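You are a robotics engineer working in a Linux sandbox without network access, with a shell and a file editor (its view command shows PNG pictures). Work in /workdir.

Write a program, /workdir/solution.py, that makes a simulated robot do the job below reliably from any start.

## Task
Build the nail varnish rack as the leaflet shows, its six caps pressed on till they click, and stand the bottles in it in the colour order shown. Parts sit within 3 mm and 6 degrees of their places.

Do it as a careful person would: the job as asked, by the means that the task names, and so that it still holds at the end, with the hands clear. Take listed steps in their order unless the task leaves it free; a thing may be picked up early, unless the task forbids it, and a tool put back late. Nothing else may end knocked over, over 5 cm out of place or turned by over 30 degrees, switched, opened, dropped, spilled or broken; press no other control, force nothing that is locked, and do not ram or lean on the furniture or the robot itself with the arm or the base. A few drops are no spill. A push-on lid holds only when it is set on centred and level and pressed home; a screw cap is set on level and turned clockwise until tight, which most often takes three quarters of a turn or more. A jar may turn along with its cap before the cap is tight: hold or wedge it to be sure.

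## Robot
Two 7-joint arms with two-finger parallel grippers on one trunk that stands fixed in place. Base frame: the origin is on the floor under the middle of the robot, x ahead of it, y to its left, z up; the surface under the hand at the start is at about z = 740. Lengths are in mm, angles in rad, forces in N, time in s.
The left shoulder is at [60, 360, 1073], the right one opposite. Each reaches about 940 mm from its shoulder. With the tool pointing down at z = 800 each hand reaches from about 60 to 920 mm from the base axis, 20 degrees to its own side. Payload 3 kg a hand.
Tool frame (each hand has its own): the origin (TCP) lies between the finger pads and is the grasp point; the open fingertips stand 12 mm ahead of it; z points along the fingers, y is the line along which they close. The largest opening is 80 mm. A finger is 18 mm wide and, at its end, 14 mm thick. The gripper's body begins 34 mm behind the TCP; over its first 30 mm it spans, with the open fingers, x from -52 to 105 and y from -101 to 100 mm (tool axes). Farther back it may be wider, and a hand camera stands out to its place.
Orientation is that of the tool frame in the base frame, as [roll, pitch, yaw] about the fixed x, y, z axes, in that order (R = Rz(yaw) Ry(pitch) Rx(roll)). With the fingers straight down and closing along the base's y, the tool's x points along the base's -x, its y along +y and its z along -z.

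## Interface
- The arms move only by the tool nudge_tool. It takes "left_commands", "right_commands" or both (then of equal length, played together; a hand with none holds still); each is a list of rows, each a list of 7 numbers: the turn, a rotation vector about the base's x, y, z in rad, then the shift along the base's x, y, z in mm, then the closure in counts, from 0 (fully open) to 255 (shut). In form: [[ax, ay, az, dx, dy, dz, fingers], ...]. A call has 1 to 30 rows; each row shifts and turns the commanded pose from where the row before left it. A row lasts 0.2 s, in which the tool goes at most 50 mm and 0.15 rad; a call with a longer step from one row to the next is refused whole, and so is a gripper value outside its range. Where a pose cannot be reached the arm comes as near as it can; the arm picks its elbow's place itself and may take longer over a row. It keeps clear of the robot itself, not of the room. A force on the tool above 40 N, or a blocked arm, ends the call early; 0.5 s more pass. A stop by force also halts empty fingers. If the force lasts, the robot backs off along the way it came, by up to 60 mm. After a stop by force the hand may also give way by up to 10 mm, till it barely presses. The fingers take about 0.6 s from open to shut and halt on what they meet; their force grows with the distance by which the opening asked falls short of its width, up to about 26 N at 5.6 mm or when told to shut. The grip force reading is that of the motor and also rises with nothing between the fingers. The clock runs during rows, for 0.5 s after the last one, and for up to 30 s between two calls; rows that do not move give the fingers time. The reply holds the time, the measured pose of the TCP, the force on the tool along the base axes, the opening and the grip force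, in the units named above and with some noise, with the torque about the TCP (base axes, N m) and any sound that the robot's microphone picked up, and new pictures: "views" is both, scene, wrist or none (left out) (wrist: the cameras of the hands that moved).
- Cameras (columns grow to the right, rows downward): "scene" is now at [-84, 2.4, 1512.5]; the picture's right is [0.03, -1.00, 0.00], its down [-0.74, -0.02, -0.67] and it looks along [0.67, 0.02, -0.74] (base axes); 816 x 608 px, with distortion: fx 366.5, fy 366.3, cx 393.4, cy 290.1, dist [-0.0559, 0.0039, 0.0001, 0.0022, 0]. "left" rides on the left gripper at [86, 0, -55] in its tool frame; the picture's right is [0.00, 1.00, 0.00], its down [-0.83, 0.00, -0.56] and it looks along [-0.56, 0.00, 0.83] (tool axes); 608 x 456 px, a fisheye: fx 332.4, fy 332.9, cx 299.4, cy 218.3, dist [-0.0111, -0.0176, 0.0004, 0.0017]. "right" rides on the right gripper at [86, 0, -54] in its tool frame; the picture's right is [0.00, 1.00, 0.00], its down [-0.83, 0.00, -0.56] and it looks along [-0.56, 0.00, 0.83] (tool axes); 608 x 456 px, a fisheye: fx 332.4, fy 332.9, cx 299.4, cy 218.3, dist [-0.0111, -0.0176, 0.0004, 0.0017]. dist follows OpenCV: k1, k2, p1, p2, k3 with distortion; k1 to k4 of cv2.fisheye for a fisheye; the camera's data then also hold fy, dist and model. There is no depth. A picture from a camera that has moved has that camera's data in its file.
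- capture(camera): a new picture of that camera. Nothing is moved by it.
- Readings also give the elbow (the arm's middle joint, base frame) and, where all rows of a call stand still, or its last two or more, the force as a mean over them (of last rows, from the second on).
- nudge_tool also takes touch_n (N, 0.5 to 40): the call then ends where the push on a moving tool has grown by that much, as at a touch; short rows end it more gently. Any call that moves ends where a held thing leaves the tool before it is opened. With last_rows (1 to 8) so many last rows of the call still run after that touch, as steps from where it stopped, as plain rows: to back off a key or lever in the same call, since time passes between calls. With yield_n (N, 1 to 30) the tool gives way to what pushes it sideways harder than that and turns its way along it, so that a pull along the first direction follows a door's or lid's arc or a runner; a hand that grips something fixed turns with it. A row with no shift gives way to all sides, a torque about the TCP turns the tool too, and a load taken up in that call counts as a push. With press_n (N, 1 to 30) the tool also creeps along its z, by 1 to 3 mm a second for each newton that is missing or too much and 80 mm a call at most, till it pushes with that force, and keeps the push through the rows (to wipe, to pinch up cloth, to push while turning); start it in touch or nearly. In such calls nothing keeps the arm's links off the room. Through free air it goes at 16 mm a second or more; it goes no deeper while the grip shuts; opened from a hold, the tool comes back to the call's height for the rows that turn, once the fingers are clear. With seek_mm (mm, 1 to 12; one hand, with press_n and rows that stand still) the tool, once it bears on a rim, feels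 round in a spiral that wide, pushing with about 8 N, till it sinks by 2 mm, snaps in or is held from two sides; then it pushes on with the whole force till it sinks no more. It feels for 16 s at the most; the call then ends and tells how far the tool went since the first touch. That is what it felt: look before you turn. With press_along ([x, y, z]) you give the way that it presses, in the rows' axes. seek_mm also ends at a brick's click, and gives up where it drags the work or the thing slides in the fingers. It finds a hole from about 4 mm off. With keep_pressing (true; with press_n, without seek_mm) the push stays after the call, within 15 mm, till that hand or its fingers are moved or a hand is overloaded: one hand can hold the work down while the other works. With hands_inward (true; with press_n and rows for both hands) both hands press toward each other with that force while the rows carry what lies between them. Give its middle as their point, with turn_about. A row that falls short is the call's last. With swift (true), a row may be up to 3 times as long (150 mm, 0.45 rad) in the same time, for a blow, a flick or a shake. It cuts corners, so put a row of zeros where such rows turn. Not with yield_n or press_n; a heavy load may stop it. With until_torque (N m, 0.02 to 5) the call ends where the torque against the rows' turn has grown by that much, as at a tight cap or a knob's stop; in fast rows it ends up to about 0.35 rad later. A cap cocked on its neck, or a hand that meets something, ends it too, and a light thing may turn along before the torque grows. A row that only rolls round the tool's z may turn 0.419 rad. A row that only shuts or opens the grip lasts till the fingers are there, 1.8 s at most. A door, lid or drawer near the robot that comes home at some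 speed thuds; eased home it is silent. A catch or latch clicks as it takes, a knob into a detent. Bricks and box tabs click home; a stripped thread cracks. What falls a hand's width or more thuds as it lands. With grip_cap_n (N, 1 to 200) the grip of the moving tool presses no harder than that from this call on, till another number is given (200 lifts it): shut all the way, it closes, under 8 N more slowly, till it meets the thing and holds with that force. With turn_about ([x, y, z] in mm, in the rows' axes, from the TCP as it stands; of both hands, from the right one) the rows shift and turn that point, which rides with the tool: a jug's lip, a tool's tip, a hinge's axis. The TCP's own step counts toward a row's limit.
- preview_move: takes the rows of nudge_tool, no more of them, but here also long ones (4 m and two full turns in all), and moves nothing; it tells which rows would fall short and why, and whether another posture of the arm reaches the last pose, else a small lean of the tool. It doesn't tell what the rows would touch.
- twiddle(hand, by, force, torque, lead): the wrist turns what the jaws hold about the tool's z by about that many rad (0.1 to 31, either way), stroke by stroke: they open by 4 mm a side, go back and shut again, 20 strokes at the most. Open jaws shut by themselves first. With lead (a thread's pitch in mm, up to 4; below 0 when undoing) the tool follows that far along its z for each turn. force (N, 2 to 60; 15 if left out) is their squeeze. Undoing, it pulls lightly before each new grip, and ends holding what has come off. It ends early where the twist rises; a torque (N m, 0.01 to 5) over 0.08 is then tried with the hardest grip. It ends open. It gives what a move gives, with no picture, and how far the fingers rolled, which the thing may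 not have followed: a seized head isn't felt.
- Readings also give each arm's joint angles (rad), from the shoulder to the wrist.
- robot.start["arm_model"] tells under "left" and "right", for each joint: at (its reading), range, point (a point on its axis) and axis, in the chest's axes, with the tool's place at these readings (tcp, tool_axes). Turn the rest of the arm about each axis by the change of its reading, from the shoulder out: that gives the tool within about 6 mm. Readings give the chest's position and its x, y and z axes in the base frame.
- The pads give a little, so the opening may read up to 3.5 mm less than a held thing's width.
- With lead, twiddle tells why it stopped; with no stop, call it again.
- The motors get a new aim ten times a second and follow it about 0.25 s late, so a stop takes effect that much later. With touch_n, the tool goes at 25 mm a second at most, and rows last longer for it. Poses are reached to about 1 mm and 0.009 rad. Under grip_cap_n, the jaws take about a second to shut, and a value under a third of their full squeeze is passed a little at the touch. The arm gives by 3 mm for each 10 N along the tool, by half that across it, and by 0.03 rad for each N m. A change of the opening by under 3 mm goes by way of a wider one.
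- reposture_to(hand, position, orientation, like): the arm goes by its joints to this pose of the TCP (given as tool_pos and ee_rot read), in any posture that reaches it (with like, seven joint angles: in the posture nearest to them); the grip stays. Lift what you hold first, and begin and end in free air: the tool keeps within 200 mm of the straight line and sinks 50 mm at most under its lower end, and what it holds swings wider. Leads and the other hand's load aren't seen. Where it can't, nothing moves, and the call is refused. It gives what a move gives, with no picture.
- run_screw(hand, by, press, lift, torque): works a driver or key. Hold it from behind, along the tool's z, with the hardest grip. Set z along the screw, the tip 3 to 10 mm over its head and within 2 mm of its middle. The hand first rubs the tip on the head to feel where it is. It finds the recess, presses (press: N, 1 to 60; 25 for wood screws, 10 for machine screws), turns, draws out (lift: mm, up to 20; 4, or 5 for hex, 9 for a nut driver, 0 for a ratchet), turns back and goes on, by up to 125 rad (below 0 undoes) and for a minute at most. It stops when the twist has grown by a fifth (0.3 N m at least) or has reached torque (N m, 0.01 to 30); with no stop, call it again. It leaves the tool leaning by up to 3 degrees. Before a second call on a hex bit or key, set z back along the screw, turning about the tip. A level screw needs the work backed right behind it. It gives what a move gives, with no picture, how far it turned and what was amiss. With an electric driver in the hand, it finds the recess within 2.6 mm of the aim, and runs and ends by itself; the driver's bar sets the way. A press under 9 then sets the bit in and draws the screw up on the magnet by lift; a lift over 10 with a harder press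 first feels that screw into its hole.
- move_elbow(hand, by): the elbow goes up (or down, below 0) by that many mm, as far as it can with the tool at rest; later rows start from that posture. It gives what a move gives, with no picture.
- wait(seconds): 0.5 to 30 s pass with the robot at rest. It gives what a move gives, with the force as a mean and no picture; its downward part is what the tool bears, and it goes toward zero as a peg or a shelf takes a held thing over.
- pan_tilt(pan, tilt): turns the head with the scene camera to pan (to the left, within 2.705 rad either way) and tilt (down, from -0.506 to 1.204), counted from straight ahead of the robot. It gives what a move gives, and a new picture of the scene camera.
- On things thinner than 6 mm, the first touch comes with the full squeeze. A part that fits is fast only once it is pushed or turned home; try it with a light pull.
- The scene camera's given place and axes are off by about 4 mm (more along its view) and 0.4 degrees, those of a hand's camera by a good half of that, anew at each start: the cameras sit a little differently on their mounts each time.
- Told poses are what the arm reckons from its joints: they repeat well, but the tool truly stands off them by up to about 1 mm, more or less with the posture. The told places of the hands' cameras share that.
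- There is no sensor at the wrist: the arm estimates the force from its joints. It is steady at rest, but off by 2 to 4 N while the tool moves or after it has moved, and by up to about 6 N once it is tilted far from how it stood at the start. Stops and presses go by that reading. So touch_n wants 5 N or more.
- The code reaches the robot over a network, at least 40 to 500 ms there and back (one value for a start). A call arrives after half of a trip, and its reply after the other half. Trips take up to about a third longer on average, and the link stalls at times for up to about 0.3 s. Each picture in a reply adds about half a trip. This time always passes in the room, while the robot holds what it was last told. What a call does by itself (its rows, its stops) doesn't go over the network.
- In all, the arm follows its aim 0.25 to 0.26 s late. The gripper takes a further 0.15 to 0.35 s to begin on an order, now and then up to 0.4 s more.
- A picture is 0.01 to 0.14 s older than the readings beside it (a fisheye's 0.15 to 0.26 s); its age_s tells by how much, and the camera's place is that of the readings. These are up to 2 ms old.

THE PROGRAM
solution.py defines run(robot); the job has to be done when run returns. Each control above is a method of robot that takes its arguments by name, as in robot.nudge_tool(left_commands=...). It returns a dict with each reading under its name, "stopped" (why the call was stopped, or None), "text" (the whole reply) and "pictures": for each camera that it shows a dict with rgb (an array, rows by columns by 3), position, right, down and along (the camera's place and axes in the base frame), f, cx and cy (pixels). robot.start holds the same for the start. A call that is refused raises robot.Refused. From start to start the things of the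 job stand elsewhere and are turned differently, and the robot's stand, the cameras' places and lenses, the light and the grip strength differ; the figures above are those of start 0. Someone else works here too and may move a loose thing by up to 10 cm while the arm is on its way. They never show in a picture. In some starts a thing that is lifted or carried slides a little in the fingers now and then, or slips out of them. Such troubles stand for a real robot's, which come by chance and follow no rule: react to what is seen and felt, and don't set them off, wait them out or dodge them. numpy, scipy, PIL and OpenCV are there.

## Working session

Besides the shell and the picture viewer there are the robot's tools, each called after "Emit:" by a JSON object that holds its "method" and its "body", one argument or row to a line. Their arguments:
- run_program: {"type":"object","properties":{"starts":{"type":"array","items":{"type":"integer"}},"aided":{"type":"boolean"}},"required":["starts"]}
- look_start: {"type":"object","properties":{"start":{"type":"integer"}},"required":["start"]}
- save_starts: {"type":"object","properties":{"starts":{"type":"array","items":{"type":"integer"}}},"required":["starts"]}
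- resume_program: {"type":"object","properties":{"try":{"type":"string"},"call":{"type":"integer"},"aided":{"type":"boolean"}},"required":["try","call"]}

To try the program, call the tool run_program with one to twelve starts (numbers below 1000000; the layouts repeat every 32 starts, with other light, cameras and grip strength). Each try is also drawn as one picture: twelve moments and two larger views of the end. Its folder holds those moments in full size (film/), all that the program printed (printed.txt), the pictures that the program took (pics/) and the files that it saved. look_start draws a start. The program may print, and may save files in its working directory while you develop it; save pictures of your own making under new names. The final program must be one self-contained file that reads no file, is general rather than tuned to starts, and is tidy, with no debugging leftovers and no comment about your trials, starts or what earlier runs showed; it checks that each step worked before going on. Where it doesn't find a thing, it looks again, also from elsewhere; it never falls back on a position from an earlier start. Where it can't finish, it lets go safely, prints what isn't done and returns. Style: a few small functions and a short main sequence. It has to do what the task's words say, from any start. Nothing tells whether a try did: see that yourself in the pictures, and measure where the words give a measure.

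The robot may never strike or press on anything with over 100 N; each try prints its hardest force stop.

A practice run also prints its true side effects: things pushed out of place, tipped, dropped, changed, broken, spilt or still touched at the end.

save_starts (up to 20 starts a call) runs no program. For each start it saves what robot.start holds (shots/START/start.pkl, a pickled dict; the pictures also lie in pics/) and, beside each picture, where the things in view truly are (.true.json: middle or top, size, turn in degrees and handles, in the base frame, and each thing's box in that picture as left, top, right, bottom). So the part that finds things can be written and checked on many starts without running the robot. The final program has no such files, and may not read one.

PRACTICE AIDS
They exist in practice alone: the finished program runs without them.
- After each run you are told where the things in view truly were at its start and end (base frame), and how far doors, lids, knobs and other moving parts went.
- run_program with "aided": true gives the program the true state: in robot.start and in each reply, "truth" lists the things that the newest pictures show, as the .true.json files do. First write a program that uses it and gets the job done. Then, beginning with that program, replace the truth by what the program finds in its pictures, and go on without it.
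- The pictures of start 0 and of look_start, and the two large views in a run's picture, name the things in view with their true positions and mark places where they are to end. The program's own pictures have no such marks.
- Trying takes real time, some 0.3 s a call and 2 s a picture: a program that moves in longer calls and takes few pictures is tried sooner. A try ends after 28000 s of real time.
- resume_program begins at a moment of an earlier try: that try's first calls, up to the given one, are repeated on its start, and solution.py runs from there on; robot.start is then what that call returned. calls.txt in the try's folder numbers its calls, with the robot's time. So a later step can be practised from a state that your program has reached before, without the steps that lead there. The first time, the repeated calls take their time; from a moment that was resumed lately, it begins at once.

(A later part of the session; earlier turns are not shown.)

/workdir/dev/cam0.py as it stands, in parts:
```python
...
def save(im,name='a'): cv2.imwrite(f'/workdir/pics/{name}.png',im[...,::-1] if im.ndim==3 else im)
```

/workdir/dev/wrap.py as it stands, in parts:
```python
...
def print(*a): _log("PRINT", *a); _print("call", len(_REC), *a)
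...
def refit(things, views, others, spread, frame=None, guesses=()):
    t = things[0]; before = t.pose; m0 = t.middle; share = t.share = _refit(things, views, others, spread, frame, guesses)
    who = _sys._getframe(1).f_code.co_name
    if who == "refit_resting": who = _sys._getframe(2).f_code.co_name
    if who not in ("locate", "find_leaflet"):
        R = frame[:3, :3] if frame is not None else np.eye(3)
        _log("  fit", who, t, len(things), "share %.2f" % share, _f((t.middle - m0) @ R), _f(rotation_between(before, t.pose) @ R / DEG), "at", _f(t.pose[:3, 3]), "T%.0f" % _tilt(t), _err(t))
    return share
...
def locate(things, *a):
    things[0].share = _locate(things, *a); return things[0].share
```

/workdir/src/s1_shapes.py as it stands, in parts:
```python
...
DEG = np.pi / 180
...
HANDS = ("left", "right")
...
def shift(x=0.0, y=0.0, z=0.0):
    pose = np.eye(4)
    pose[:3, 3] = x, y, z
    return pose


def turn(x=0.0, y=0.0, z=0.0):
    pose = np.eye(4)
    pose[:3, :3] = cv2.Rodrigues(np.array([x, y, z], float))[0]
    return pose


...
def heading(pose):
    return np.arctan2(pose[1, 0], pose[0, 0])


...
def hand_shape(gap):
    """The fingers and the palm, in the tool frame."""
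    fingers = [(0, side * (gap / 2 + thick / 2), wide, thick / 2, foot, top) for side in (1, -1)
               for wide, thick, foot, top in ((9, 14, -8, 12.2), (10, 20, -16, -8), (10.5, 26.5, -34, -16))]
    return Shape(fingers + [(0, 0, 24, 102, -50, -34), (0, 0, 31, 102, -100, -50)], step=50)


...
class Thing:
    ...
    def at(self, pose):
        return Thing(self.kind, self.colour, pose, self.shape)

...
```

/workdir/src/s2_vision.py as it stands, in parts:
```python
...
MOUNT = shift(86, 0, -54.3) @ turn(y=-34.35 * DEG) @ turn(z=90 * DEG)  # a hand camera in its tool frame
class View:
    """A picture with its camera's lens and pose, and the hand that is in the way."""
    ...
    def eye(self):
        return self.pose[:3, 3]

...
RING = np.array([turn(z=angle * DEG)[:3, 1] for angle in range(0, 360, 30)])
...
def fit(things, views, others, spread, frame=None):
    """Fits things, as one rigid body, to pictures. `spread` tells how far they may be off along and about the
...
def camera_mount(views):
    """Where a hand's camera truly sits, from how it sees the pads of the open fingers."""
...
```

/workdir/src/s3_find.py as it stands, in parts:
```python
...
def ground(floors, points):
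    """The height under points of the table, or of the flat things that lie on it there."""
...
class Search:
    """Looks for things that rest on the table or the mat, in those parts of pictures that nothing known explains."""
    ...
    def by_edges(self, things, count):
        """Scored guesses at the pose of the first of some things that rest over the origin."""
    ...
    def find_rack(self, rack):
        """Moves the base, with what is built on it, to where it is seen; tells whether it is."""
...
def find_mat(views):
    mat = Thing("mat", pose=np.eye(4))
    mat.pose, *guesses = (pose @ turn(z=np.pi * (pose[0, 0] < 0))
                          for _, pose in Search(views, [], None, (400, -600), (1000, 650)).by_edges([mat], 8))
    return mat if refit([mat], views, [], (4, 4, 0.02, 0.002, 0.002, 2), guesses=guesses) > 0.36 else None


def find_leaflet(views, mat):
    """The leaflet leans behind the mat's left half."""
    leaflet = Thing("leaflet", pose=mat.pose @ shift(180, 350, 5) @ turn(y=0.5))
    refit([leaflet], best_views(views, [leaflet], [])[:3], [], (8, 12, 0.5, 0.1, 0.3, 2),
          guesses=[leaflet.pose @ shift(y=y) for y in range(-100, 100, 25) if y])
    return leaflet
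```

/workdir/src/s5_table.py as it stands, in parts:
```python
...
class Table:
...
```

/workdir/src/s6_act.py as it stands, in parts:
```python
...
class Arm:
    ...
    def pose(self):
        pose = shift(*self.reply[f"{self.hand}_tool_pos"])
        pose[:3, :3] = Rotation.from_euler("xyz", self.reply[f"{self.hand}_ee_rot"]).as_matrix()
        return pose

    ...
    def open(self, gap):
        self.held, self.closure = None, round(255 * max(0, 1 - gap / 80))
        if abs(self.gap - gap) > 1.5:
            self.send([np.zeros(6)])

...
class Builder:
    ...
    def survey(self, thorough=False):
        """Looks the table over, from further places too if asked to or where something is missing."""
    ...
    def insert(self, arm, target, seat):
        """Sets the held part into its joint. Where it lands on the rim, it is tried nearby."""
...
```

```bash
cd /workdir && sed -n 140,310p src/s3_find.py; grep -n capture runs/025_start281/calls.txt | head -45 | awk '{printf "%s ", $2}'
```

```text
    def claim(self, things):
        self.known += things
        self.masks = [mask * view.free_of(things) for mask, view in zip(self.masks, self.views)]

    def chart(self, what, height):
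        """A map of a colour at a height, or of the edges there as complex numbers that tell their direction."""
        if height not in self.places:
            self.places[height] = [np.float32(view.pixels(self.grid + height * UP)) for view in self.views]
        if what not in self.colours:
            self.colours = {key: images for key, images in self.colours.items() if key == "black"}
            self.colours[what] = [np.float32(view.rgb) @ CONTRASTS.T if what == "edges" else view.likeness(what) for view in self.views]
        total, weights = 0, 0.7  # what few pictures show counts for less
        for view, mask, places, image in zip(self.views, self.masks, self.places[height], self.colours[what]):
            flat, rays = sample(image, places), np.float32(view.eye - self.grid - height * UP)
            if what == "edges":
                flat = ((cv2.Sobel(flat, -1, 0, 1) + 1j * cv2.Sobel(flat, -1, 1, 0)) ** 2).sum(-1)
                flat = -flat / (abs(flat) + 40 ** 2)
            weight = sample(mask, places) / (1 + ((rays[..., 0] ** 2 + rays[..., 1] ** 2) / rays[..., 2] ** 2) ** 2)
            total, weights = total + weight * flat, weights + weight
        return total / weights

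    def peaks(self, marks, rest, step, count):
        """The poses, with their scores, in which a resting thing's marks (map, points, values) match best."""
        best, headings = np.full(self.grid.shape[:2], -1.0), np.zeros(self.grid.shape[:2])
        for angle in np.arange(0, 360, step) * DEG:
            score = 0
            for chart, points, values in marks:
                cells = np.rint(carry(turn(z=angle), points)[:, :2] / CELL).astype(int)
                size = abs(cells).max() + 3
                kernel = np.zeros((2 * size + 1,) * 2, complex)
                np.add.at(kernel, tuple(cells.T + size), values * (np.exp(2j * angle) if np.iscomplexobj(chart) else 1))
                for part in (np.real, np.imag)[:1 + np.iscomplexobj(chart)]:
                    soft = cv2.GaussianBlur(np.float32(part(kernel)), (0, 0), 1)
                    score += cv2.filter2D(np.float32(part(chart)), -1, soft, borderType=cv2.BORDER_CONSTANT)
            headings[score > best], best = angle, np.maximum(best, score)
        for _ in range(count):
            cell = np.unravel_index(np.argmax(best), best.shape)
            yield best[cell], shift(*self.grid[cell]) @ turn(z=headings[cell]) @ rest
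            best[norm(self.grid - self.grid[cell], axis=-1) < 14] = -1

    def by_edges(self, things, count):
        """Scored guesses at the pose of the first of some things that rest over the origin."""
        points, tangents = ABOVE.outline(things, [])
        levels, keep, marks = (points[:, 2] + 4) // 28, points[:, 2] > 3, []
        for level in np.unique(levels[keep]):
            here = keep & (levels == level)
            if here.sum() > 8:
                marks.append((self.chart("edges", np.median(points[here, 2]).round()), points[here], directions(tangents[here]) / keep.sum()))
        return list(self.peaks(marks, things[0].pose, 5, count))

    def by_colours(self, thing, count):
        """Scored guesses at the pose of a cap or bottle."""
        marks = [(self.chart(what, points[0, 2].round()), points, values) for what, points, values in patches(thing)]
        return list(self.peaks(marks, thing.pose, 360 if thing.pose[2, 2] > 0.9 else 15, count))

    def scored(self, kind, colour):
        things = [Thing(kind, colour, rest) for rest in RESTS[kind][:1 if kind in TUMBLES else None]]
        return [guess for thing in things for guess in (self.by_colours(thing, 15) if colour else self.by_edges([thing], 20))]

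    def guesses(self, kind, colour):
        yield from (pose for score, pose in sorted(self.scored(kind, colour), key=lambda guess: -guess[0]) if score > 0.12)

    def ruled_out(self, thing):
        """Tells whether a thing would lie outside the area that is searched, or in another thing."""
        return (((thing.middle < self.grid[0, 0]) | (thing.middle > self.grid[-1, -1]))[:2].any()
                or any(other.holds(thing.middle, 5 if other.colour or other.kind == thing.kind else -3) for other in self.known))

    def candidates(self, kind, colour, hints, least):
        """Things fitted to the pictures. The worse one fits, the more other guesses are tried before it is believed."""
        shares, (least, sure) = {}, (self.CAP_SHARE,) * 2 if kind == "cap" else (least, SURE)
        for tried, pose in enumerate(itertools.chain(hints, self.guesses(kind, colour), [None] * 40)):
            thing = Thing(kind, colour, pose)
            if pose is not None and not self.ruled_out(thing):
                shares[thing] = locate([thing], self.views, self.known, self.mat)
            for thing in sorted(shares, key=shares.get, reverse=True):
                if shares[thing] > least + (sure - least) * 0.9 ** tried:
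                    del shares[thing]
                    yield thing

    def find(self, kind, colour, hints, least):
        for thing in self.candidates(kind, colour, hints, least):
            if not self.ruled_out(thing):
                self.claim([thing])
                yield thing

    def find_rack(self, rack):
        """Moves the base, with what is built on it, to where it is seen; tells whether it is."""
        guesses = [pose for _, pose in self.by_edges([part.at(part.seat) for part in rack], 4)]
        base, *_ = moved = [part.at(part.pose) for part in rack]
        refit(moved, self.views, self.known, (3, 3, 3, 1, 1, 4), guesses=guesses)
        if len(rack) == 1:
            base.pose = base.pose @ turn(z=np.pi * (base.pose[:3, 0] @ rack[0].pose[:3, 0] < 0))
        seen = locate(moved, self.views, self.known, self.mat) > FOUND
        for part in rack if seen else []:
            part.pose = base.pose @ part.seat
        return seen


class SpaceSearch(Search):
    """Looks for things that have fallen onto or against others, by a random search in stacks of maps."""

    CAP_SHARE = FOUND

    def __init__(self, *arguments):
        super().__init__(*arguments)
        self.grid[..., 2], self.stacks, self.random = TABLE_Z - VOXEL[2], {}, np.random.default_rng(0)

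    def unexplained(self, view):
        """Of the parts that may lie under something, only the edges are left out."""
        parts = [thing for thing in self.known if thing.kind in FLOORS]
        mask = view.free_of([thing for thing in self.known if thing not in parts])
        points, tangents = view.outline(parts, self.known)
        return cv2.polylines(mask, list(np.int32(view.pixels(np.stack([points - 6 * tangents, points + 6 * tangents], 1)).round())), False, 0, 7)

    def stack(self, what):
        if what not in self.stacks:
            stack = np.dstack([self.places.clear() or self.chart(what, height) for height in np.arange(0, 150, VOXEL[2])])
            self.stacks[what] = np.pad(stack[1:-1, 1:-1, 1:-1], 1)
        return self.stacks[what]

    def match(self, marks, turns, places):
        score = 0.3 * (turns[:, 2, 2] - 1)
        for what, points, values in marks:
            stack = self.stack(what)
            cells = np.int32((points @ turns.transpose(0, 2, 1) + (places - self.grid[0, 0])[:, None]) / VOXEL + 0.5)
            seen = stack.take(np.ravel_multi_index(cells.T, stack.shape, "clip").T)
            score += (seen * (directions(values @ turns.transpose(0, 2, 1)).conj() / len(points) if what == "edges" else values)).real.sum(1)
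        return score

    def climb(self, thing, seeds=60000, climbers=150):
        """Scored guesses at the pose of a thing that leans out of one of its ways of resting."""
        marks = patches(thing) if thing.colour else [("edges", *(part[::3] for part in ABOVE.outline([thing], [])))]
        (what, points, values), random = marks[0], self.random
        stack, anchors = self.stack(what), random.integers(len(points) // (2 if thing.colour else 1), size=seeds)
        odds = np.float64(abs(stack).ravel()) ** 4 + 1e-12
        cells = np.unravel_index(random.choice(stack.size, seeds, p=odds / odds.sum()), stack.shape)
        yaws = random.uniform(0, 2 * np.pi, seeds)
        if what == "edges":
            yaws = yaws // np.pi * np.pi + np.angle(stack[cells] * directions(values[anchors]).conj()) / 2
        turns = (Rotation.from_rotvec(random.laplace(0, (0.2, 0.2, 0.02), (seeds, 3))) * Rotation.from_rotvec(yaws[:, None] * UP)).as_matrix()
        places = self.grid[0, 0] + np.transpose(cells) * VOXEL - (turns @ points[anchors, :, None])[..., 0]
        best = np.argsort(self.match(marks, turns, places))[-climbers:]
        for size in np.geomspace(2, 0.3, 16):
            steps = size * random.standard_normal((climbers, 40, 6)) * (random.random((climbers, 40, 6)) < np.linspace(0, 0.8, 40)[:, None])
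            turns, places, steps = np.repeat(turns[best], 40, 0), np.repeat(places[best], 40, 0), steps.reshape(-1, 6)
            turns, places = turns @ Rotation.from_rotvec(0.07 * steps[:, 3:]).as_matrix(), places + 6 * (turns @ steps[:, :3, None])[..., 0]
            scores = self.match(marks, turns, places)
            best = scores.reshape(-1, 40).argmax(1) + 40 * np.arange(climbers)
        for _ in range(5):
            index, pose = np.argmax(scores), np.eye(4)
            pose[:3] = np.c_[turns[index], places[index]]
            yield scores[index], pose @ thing.pose
            scores[norm(places - places[index], axis=1) + 40 * norm(turns - turns[index], axis=(1, 2)) < 25] = -1

    def scored(self, kind, colour):
        return [guess for rest in RESTS[kind] for guess in self.climb(Thing(kind, colour, rest))]


def find_mat(views):
    mat = Thing("mat", pose=np.eye(4))
    mat.pose, *guesses = (pose @ turn(z=np.pi * (pose[0, 0] < 0))
                          for _, pose in Search(views, [], None, (400, -600), (1000, 650)).by_edges([mat], 8))
    return mat if refit([mat], views, [], (4, 4, 0.02, 0.002, 0.002, 2), guesses=guesses) > 0.36 else None


def find_leaflet(views, mat):
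    """The leaflet leans behind the mat's left half."""
    leaflet = Thing("leaflet", pose=mat.pose @ shift(180, 350, 5) @ turn(y=0.5))
    refit([leaflet], best_views(views, [leaflet], [])[:3], [], (8, 12, 0.5, 0.1, 0.3, 2),
          guesses=[leaflet.pose @ shift(y=y) for y in range(-100, 100, 25) if y])
    return leaflet
5.7 10.5 13.2 16.3 18.9 26.0 28.7 31.8 34.4 55.6 58.5 61.6 64.2 69.7 73.1 77.1 80.2 93.1 96.7 100.6 103.8 110.0 113.5 117.3 120.0 157.3 160.7 166.2 169.3 176.8 179.8 187.3 190.1 195.0 198.1 205.2 209.1 246.2 263.1 272.3 280.5 295.9 297.8 306.0 347.3 
```

```bash
cd /workdir && cat > dev/basefind.py <<'E'
"""Replays the first survey(s) of runs from their pictures: how well is the base found?"""
import sys, glob, json, os, numpy as np, cv2, importlib.util
from multiprocessing import Pool
import types
S=types.ModuleType('S'); sys.modules['S']=S
exec(compile(''.join(open(f).read() for f in sorted(glob.glob('/workdir/src/s?_*.py'))),'S','exec'),S.__dict__)
from S import *
from PIL import Image
cv2.setNumThreads(1)
def pics(r):
    return sorted([f for f in glob.glob(r+'/pics/*.png') if not f.split('/')[-1].startswith('000') and 'scene' not in f],key=lambda f:int(f.split('/')[-1].split('_')[0]))
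def load(fs):
    out=[]
    for hand in HANDS:
        views=[]
        for f in fs:
            if hand in f:
                p=json.load(open(f[:-4]+'.json')); p['rgb']=np.array(Image.open(f).convert('RGB')); v=View(p)
                u,_,w=np.linalg.svd(v.pose[:3,:3]); v.pose[:3,:3]=u@w
                v.hand=Thing('hand',pose=v.pose@inv(MOUNT),shape=hand_shape(80)); views.append(v)
        mount=camera_mount(views[:4])
        for v in views: v.pose=v.hand.pose@mount
        out+=views
    return out
def one(arg):
    r,k=(arg.split(':')+['0'])[:2]; k=int(k)
    views=load(pics(r)[k:k+8])
    mat=find_mat(views); leaflet=find_leaflet(views,mat)
    area = mat.pose[:2, 3] + np.array([(-400, -660), (370, 660)])
    s=Search(views,[mat,leaflet],mat,*area); T=Table()
    shares=[]; old=S.locate
    def spy(*a):
        shares.append((old(*a),a[0][0])); return shares[-1][0]
    S.locate=spy
    ok=s.find_rack(T.rack); S.locate=old
    sh,b=max(shares,key=lambda p:p[0])
    return f"{arg} mat {mat.pose[:2,3].round()} share {fit([mat],views,[],(1,1,.1,.01,.01,.1))[1]:.2f} base {ok} {[round(s,2) for s,_ in shares]} at {b.pose[:3,3].round()} {heading(b.pose)/DEG:.0f} tilt {np.arccos(min(1,b.pose[2,2]))/DEG:.1f} nviews {len(b.views)}"
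if __name__=='__main__':
    with Pool(2) as P:
        for l in P.imap(one,sys.argv[1:]): print(l,flush=True)
E
export OMP_NUM_THREADS=1 OPENBLAS_NUM_THREADS=1; time python3 dev/basefind.py runs/025_start281:0 runs/025_start281:8 runs/025_start281:16 runs/025_start* runs/022_start*
```

```text
runs/025_start281:0 mat [668.  18.] share 0.54 base True [np.float64(0.56)] at [852.  -9. 746.] 87 tilt 2.4 nviews 4
runs/025_start281:8 mat [668.  21.] share 0.54 base True [np.float64(0.55)] at [852.  -9. 746.] 87 tilt 2.6 nviews 4
runs/025_start281:16 mat [668.  23.] share 0.55 base True [np.float64(0.56)] at [852.  -8. 746.] 87 tilt 2.5 nviews 4
runs/025_start272 mat [718.  70.] share 0.58 base True [np.float64(0.59)] at [785.  59. 746.] -1 tilt 0.2 nviews 4
runs/025_start273 mat [669. -79.] share 0.52 base True [np.float64(0.58)] at [522. -54. 747.] -81 tilt 0.4 nviews 4
runs/025_start274 mat [667. -81.] share 0.60 base True [np.float64(0.7)] at [598. -64. 746.] 69 tilt 0.4 nviews 4
runs/025_start275 mat [718. -29.] share 0.59 base True [np.float64(0.55)] at [756. -51. 746.] 81 tilt 0.2 nviews 4
runs/025_start276 mat [669. -81.] share 0.57 base True [np.float64(0.71)] at [689. -77. 747.] -0 tilt 0.2 nviews 4
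runs/025_start277 mat [717.  69.] share 0.60 base True [np.float64(0.69)] at [729.  56. 745.] 5 tilt 0.2 nviews 4
runs/025_start278 mat [668.  69.] share 0.60 base True [np.float64(0.73)] at [689.  74. 746.] -0 tilt 0.3 nviews 4
runs/025_start279 mat [667. -81.] share 0.59 base True [np.float64(0.6)] at [688. -76. 745.] -0 tilt 0.2 nviews 4
runs/025_start280 mat [667.  71.] share 0.49 base True [np.float64(0.56)] at [826.  36. 745.] 87 tilt 2.8 nviews 4
runs/025_start281 mat [668.  18.] share 0.54 base True [np.float64(0.56)] at [852.  -9. 746.] 87 tilt 2.4 nviews 4
runs/025_start282 mat [ 669. -180.] share 0.55 base True [np.float64(0.55)] at [ 654. -161.  748.] 3 tilt 0.5 nviews 4
runs/025_start283 mat [668.  19.] share 0.59 base True [np.float64(0.59)] at [688.  24. 745.] -0 tilt 0.3 nviews 4
runs/022_start236 mat [665. 115.] share 0.62 base True [np.float64(0.65)] at [682. 149. 747.] 5 tilt 0.3 nviews 4
runs/022_start237 mat [668. 118.] share 0.61 base True [np.float64(0.64)] at [689. 124. 745.] -0 tilt 0.2 nviews 4
runs/022_start238 mat [667.  19.] share 0.62 base True [np.float64(0.73)] at [687.  24. 746.] -0 tilt 0.2 nviews 4
runs/022_start239 mat [673.  34.] share 0.60 base True [np.float64(0.67)] at [693.  39. 746.] 1 tilt 0.3 nviews 4
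real	2m49.754s
user	5m4.291s
sys	0m4.755s
```

```bash
cd /workdir && cat > dev/basefind2.py <<'E'
import sys; sys.path.insert(0,'dev')
from basefind import *
def two(arg):
    r,k=(arg.split(':')+['0'])[:2]; k=int(k)
    views=load(pics(r)[k:k+8]); out=[arg]
    poses=[(v.pose,v.hand.pose) for v in views]
    for seed in range(4):
        rnd=np.random.default_rng(seed); ds=[shift(*rnd.normal(0,.8,3)*(seed>0)) for _ in HANDS]
        for i,(v,(p,h)) in enumerate(zip(views,poses)): v.pose=ds[i//4]@p; v.hand.pose=ds[i//4]@h
        mat=find_mat(views); leaflet=find_leaflet(views,mat)
        area = mat.pose[:2, 3] + np.array([(-400, -660), (370, 660)])
        s=Search(views,[mat,leaflet],mat,*area); T=Table()
        g=s.by_edges([T.base.at(np.eye(4))],4); L=[]
        for sc,p in g:
            b=T.base.at(p); sh=refit([b],views,s.known,(3,3,3,1,1,4)); L.append(f"{sc:.2f}@{p[:3,3].round()}{heading(p)/DEG:.0f}>{sh:.2f}/{locate([b],views,s.known,mat):.2f}")
        out.append(f"  mat {mat.pose[:2,3].round()} leaf {leaflet.pose[:2,3].round()} {s.find_rack(T.rack)} "+' '.join(L))
    return '\n'.join(out)
if __name__=='__main__':
    with Pool(2) as P:
        for l in P.imap(two,sys.argv[1:]): print(l,flush=True)
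E
export OMP_NUM_THREADS=1 OPENBLAS_NUM_THREADS=1; time python3 dev/basefind2.py runs/025_start281:0 runs/025_start281:8
```

```text
runs/025_start281:0
  mat [668.  18.] leaf [841. 348.] True 0.34@[841.  -9. 740.]85>0.39/0.38 0.32@[856. -12. 740.]85>0.56/0.56 0.27@[853.   3. 740.]90>0.36/0.56 0.26@[838.   6. 740.]90>0.25/0.27
  mat [668.  19.] leaf [841. 349.] True 0.34@[841.  -8. 740.]85>0.59/0.57 0.32@[856. -11. 740.]85>0.42/0.42 0.27@[853.   4. 740.]90>0.35/0.56 0.26@[844. -23. 740.]80>0.25/0.52
  mat [667.  20.] leaf [841. 347.] True 0.34@[840.  -7. 740.]85>0.40/0.44 0.32@[855. -10. 740.]85>0.49/0.46 0.27@[852.   5. 740.]90>0.38/0.44 0.26@[846. -22. 740.]80>0.50/0.46
  mat [668.  18.] leaf [843. 346.] True 0.34@[841.  -9. 740.]85>0.39/0.48 0.33@[856. -12. 740.]85>0.42/0.42 0.27@[853.   3. 740.]90>0.45/0.53 0.26@[847. -24. 740.]80>0.50/0.47
runs/025_start281:8
  mat [668.  21.] leaf [841. 347.] True 0.35@[841.  -9. 740.]85>0.40/0.39 0.33@[856. -12. 740.]85>0.56/0.55 0.28@[853.   3. 740.]90>0.53/0.55 0.27@[844. -24. 740.]80>0.29/0.55
  mat [668.  21.] leaf [841. 348.] True 0.35@[841.  -9. 740.]85>0.56/0.56 0.33@[856. -12. 740.]85>0.40/0.34 0.28@[853.   3. 740.]90>0.28/0.51 0.27@[844. -24. 740.]80>0.20/0.34
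  mat [667.  19.] leaf [841. 347.] True 0.35@[840.  -8. 740.]85>0.40/0.41 0.33@[855. -11. 740.]85>0.51/0.50 0.28@[852.   4. 740.]90>0.24/0.40 0.26@[843. -23. 740.]80>0.23/0.51
  mat [669.  17.] leaf [843. 345.] True 0.35@[842. -10. 740.]85>0.41/0.50 0.33@[857. -13. 740.]85>0.48/0.48 0.27@[854.   2. 740.]90>0.28/0.47 0.27@[845. -25. 740.]80>0.25/0.45
real	1m38.485s
user	2m56.934s
sys	0m2.634s
```

```bash
cd /workdir && python3 - <<'E'
from PIL import Image
import glob, numpy as np, json
fs=sorted([f for f in glob.glob('runs/025_start281/pics/*.png') if 'scene' not in f and '/000' not in f],key=lambda f:int(f.split('/')[-1].split('_')[0]))
for f in fs[:24]: print(f[-14:], json.load(open(f[:-4]+'.json'))['position'])
ims=[np.array(Image.open(f).convert('RGB').resize((456,342))) for f in fs[:8]]
Image.fromarray(np.vstack([np.hstack(ims[:4]),np.hstack(ims[4:])])).save('/tmp/a.png')
E
```

```text
s/008_left.png [347.2, 406.3, 1064.3]
s/012_left.png [347.4, 155.3, 1064.6]
s/015_left.png [609.0, 155.8, 1044.3]
s/019_left.png [608.8, 405.3, 1044.5]
/024_right.png [348.3, -354.2, 1063.9]
/028_right.png [347.1, -103.7, 1064.0]
/031_right.png [608.4, -104.1, 1044.3]
/035_right.png [608.3, -354.2, 1044.4]
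s/040_left.png [350.1, 401.1, 1064.8]
s/044_left.png [350.7, 150.8, 1064.8]
s/047_left.png [611.1, 150.9, 1044.4]
s/051_left.png [610.8, 400.9, 1044.7]
/056_right.png [349.7, -358.4, 1064.4]
/059_right.png [349.3, -109.5, 1063.9]
/063_right.png [610.8, -108.9, 1044.2]
/066_right.png [610.9, -358.6, 1044.1]
s/071_left.png [350.4, 400.8, 1064.6]
s/075_left.png [350.0, 151.2, 1064.6]
s/078_left.png [611.0, 150.7, 1045.4]
s/082_left.png [610.5, 401.1, 1044.1]
/087_right.png [349.7, -359.4, 1064.3]
/090_right.png [349.6, -109.2, 1064.8]
/094_right.png [610.6, -108.8, 1044.1]
/097_right.png [610.4, -358.9, 1044.2]
```

View /tmp/a.png

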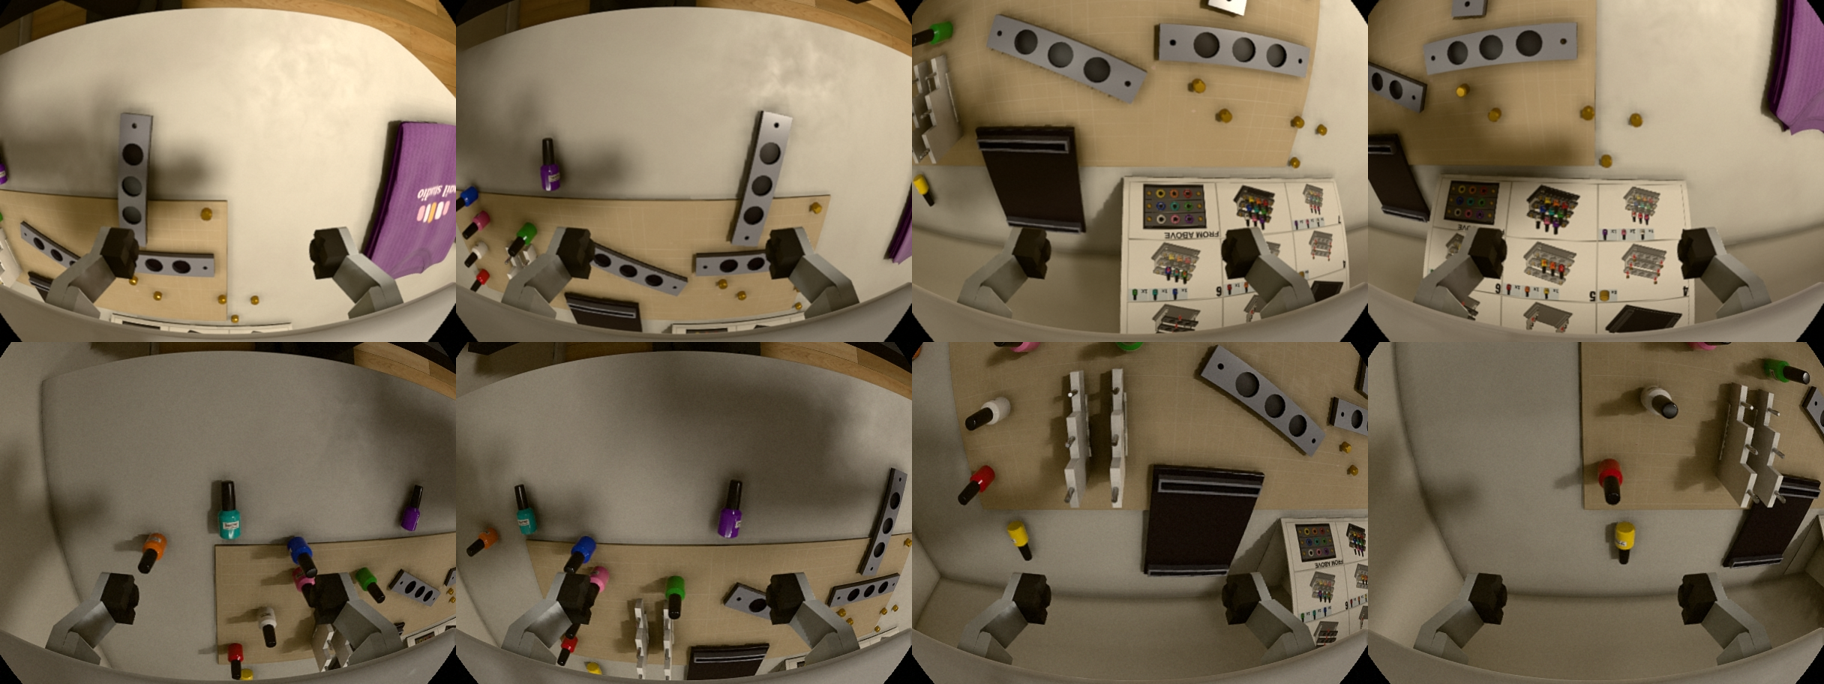

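```bash
cd /workdir && cat dev/ed.py; cat build.sh; cat > dev/basefind3.py <<'E'
import sys,time; sys.path.insert(0,'dev')
from basefind import *
def old(s,rack,guesses):
    base, *_ = moved = [part.at(part.pose) for part in rack]
    refit(moved, s.views, s.known, (3, 3, 3, 1, 1, 4), guesses=guesses)
    return locate(moved, s.views, s.known, s.mat),base
def a(s,rack,guesses):
    base, *_ = moved = [part.at(part.pose) for part in rack]
    guesses=[shift(z=ground([s.mat],base.at(p).points).max()-p[2,3])@p for p in guesses]
    refit(moved, s.views, s.known, (3, 3, 3, 1, 1, 4), guesses=guesses)
    return locate(moved, s.views, s.known, s.mat),base
def b(s,rack,guesses):
    base, *_ = moved = [part.at(part.pose) for part in rack]
    refit(moved, s.views, s.known, (3, 3, 3, 1, 1, 4), guesses=guesses)
    level=shift(*base.pose[:2,3],ground([s.mat],base.points).max())@turn(z=heading(base.pose))
    refit(moved, s.views, s.known, (3, 3, 3, 1, 1, 4), guesses=[level@turn(*2*DEG*ax) for ax in RING[::3]])
    return locate(moved, s.views, s.known, s.mat),base
def c(s,rack,guesses):
    base, *_ = moved = [part.at(part.pose) for part in rack]
    guesses=[shift(z=ground([s.mat],base.at(p).points).max()-p[2,3])@p for p in guesses]
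    refit(moved, s.views, s.known, (3, 3, 2, 2, 2, 4), guesses=guesses)
    return locate(moved, s.views, s.known, s.mat),base
def two(arg):
    r,k=(arg.split(':')+['0'])[:2]; k=int(k)
    views=load(pics(r)[k:k+8]); out=[arg]
    poses=[(v.pose,v.hand.pose) for v in views]
    mat=find_mat(views); leaflet=find_leaflet(views,mat)
    for seed in range(6):
        rnd=np.random.default_rng(seed+k); ds=[shift(*rnd.normal(0,.8,3)) for _ in HANDS]
        for i,(v,(p,h)) in enumerate(zip(views,poses)): v.pose=ds[i//4]@p; v.hand.pose=ds[i//4]@h
        area = mat.pose[:2, 3] + np.array([(-400, -660), (370, 660)])+rnd.uniform(0,3,2)
        s=Search(views,[mat,leaflet],mat,*area); T=Table()
        g=[p for _,p in s.by_edges([T.base.at(np.eye(4))],4)]; L=[]
        for f in (old,a,b,c):
            sh,B=f(s,T.rack,g); L.append(f"{f.__name__} {sh:.2f} {B.pose[:3,3].round()}")
        out.append('  '+' | '.join(L))
    return '\n'.join(out)
if __name__=='__main__':
    with Pool(2) as P:
        for l in P.imap(two,sys.argv[1:]): print(l,flush=True)
E
export OMP_NUM_THREADS=1 OPENBLAS_NUM_THREADS=1; time python3 dev/basefind3.py runs/025_start281:0 runs/025_start281:8 runs/025_start281:16 runs/025_start280
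```

```text
import glob
def sub(old,new):
    hits=[f for f in glob.glob('/workdir/src/s*.py')+['/workdir/dev/wrap.py','/workdir/dev/fake.py'] if old in open(f).read()]
    assert len(hits)==1 and open(hits[0]).read().count(old)==1,(old,hits)
    s=open(hits[0]).read(); open(hits[0],'w').write(s.replace(old,new))
def between(a,b,new):
    hits=[f for f in glob.glob('/workdir/src/s*.py') if a in open(f).read()]
    assert len(hits)==1,(a,hits)
    s=open(hits[0]).read(); i=s.index(a); j=s.index(b,i) if b else len(s); open(hits[0],'w').write(s[:i]+new+s[j:])
#!/bin/bash
# ./build.sh -> dev build (with logging); ./build.sh final -> clean build
cd /workdir
python3 - "$1" <<'P'
import glob,sys
s="\n\n\n".join(open(f).read().strip("\n") for f in sorted(glob.glob('src/s*.py')))+"\n"
if sys.argv[1]=='final': s="".join(l for l in s.splitlines(True) if '# DEV' not in l)
else: s='import os; os.environ["OPENBLAS_NUM_THREADS"]="1"\n'+s+open('dev/wrap.py').read()
open('solution.py','w').write(s); compile(s,'solution.py','exec'); print(s.count("\n"),'lines')
P
runs/025_start281:0
  old 0.55 [853.  -9. 745.] | a 0.55 [853.  -9. 745.] | b 0.55 [853.  -9. 745.] | c 0.55 [853.  -9. 745.]
  old 0.57 [852.  -8. 745.] | a 0.57 [852.  -8. 745.] | b 0.57 [852.  -8. 745.] | c 0.57 [852.  -8. 745.]
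  old 0.49 [851.  -7. 746.] | a 0.49 [851.  -7. 746.] | b 0.49 [851.  -7. 746.] | c 0.49 [851.  -7. 746.]
  old 0.53 [852.  -9. 746.] | a 0.53 [852.  -9. 746.] | b 0.53 [852.  -9. 746.] | c 0.53 [852.  -9. 746.]
  old 0.56 [853. -10. 746.] | a 0.56 [853. -10. 746.] | b 0.56 [853. -10. 746.] | c 0.56 [853. -10. 746.]
  old 0.45 [854. -13. 744.] | a 0.48 [852.  -8. 746.] | b 0.45 [854. -13. 744.] | c 0.48 [852.  -8. 746.]
runs/025_start281:8
  old 0.51 [853. -11. 745.] | a 0.51 [853. -11. 745.] | b 0.51 [853. -11. 745.] | c 0.51 [853. -11. 745.]
  old 0.47 [853.  -9. 746.] | a 0.47 [853.  -8. 746.] | b 0.47 [853.  -9. 746.] | c 0.47 [853.  -8. 746.]
  old 0.48 [853. -10. 746.] | a 0.48 [853. -10. 746.] | b 0.48 [853. -10. 746.] | c 0.48 [853. -10. 746.]
  old 0.57 [852.  -9. 746.] | a 0.57 [852.  -9. 746.] | b 0.57 [852.  -9. 746.] | c 0.57 [852.  -9. 746.]
  old 0.51 [852.  -9. 746.] | a 0.52 [852.  -9. 746.] | b 0.52 [852.  -9. 746.] | c 0.51 [852.  -9. 746.]
  old 0.55 [855. -15. 744.] | a 0.55 [855. -15. 744.] | b 0.55 [855. -15. 744.] | c 0.55 [855. -15. 744.]
runs/025_start281:16
  old 0.44 [855. -12. 742.] | a 0.55 [852.  -7. 747.] | b 0.54 [852.  -7. 747.] | c 0.54 [852.  -7. 747.]
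  old 0.54 [853.  -9. 745.] | a 0.54 [853.  -9. 745.] | b 0.54 [853.  -9. 745.] | c 0.54 [853.  -9. 745.]
  old 0.47 [854. -13. 743.] | a 0.47 [854. -13. 743.] | b 0.48 [854. -13. 743.] | c 0.47 [854. -13. 743.]
  old 0.57 [851.  -8. 746.] | a 0.57 [851.  -8. 746.] | b 0.57 [851.  -8. 746.] | c 0.57 [851.  -8. 746.]
  old 0.59 [852.  -8. 746.] | a 0.59 [852.  -8. 746.] | b 0.59 [852.  -8. 746.] | c 0.59 [852.  -8. 746.]
  old 0.49 [853.  -8. 744.] | a 0.49 [853.  -8. 744.] | b 0.49 [853.  -8. 745.] | c 0.49 [854.  -8. 745.]
runs/025_start280
  old 0.56 [827.  35. 744.] | a 0.56 [827.  35. 744.] | b 0.56 [827.  35. 744.] | c 0.56 [827.  35. 744.]
  old 0.53 [826.  36. 744.] | a 0.53 [826.  36. 744.] | b 0.53 [826.  36. 744.] | c 0.53 [826.  36. 744.]
  old 0.56 [825.  37. 745.] | a 0.56 [825.  37. 745.] | b 0.56 [825.  37. 745.] | c 0.56 [825.  37. 745.]
  old 0.54 [826.  35. 745.] | a 0.54 [826.  35. 745.] | b 0.54 [826.  35. 745.] | c 0.54 [826.  35. 745.]
  old 0.58 [828.  34. 744.] | a 0.58 [828.  34. 744.] | b 0.58 [828.  34. 744.] | c 0.58 [828.  34. 744.]
  old 0.63 [826.  36. 745.] | a 0.63 [826.  36. 745.] | b 0.63 [826.  36. 745.] | c 0.63 [826.  36. 745.]
real	4m49.871s
user	8m45.027s
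sys	0m3.901s
```

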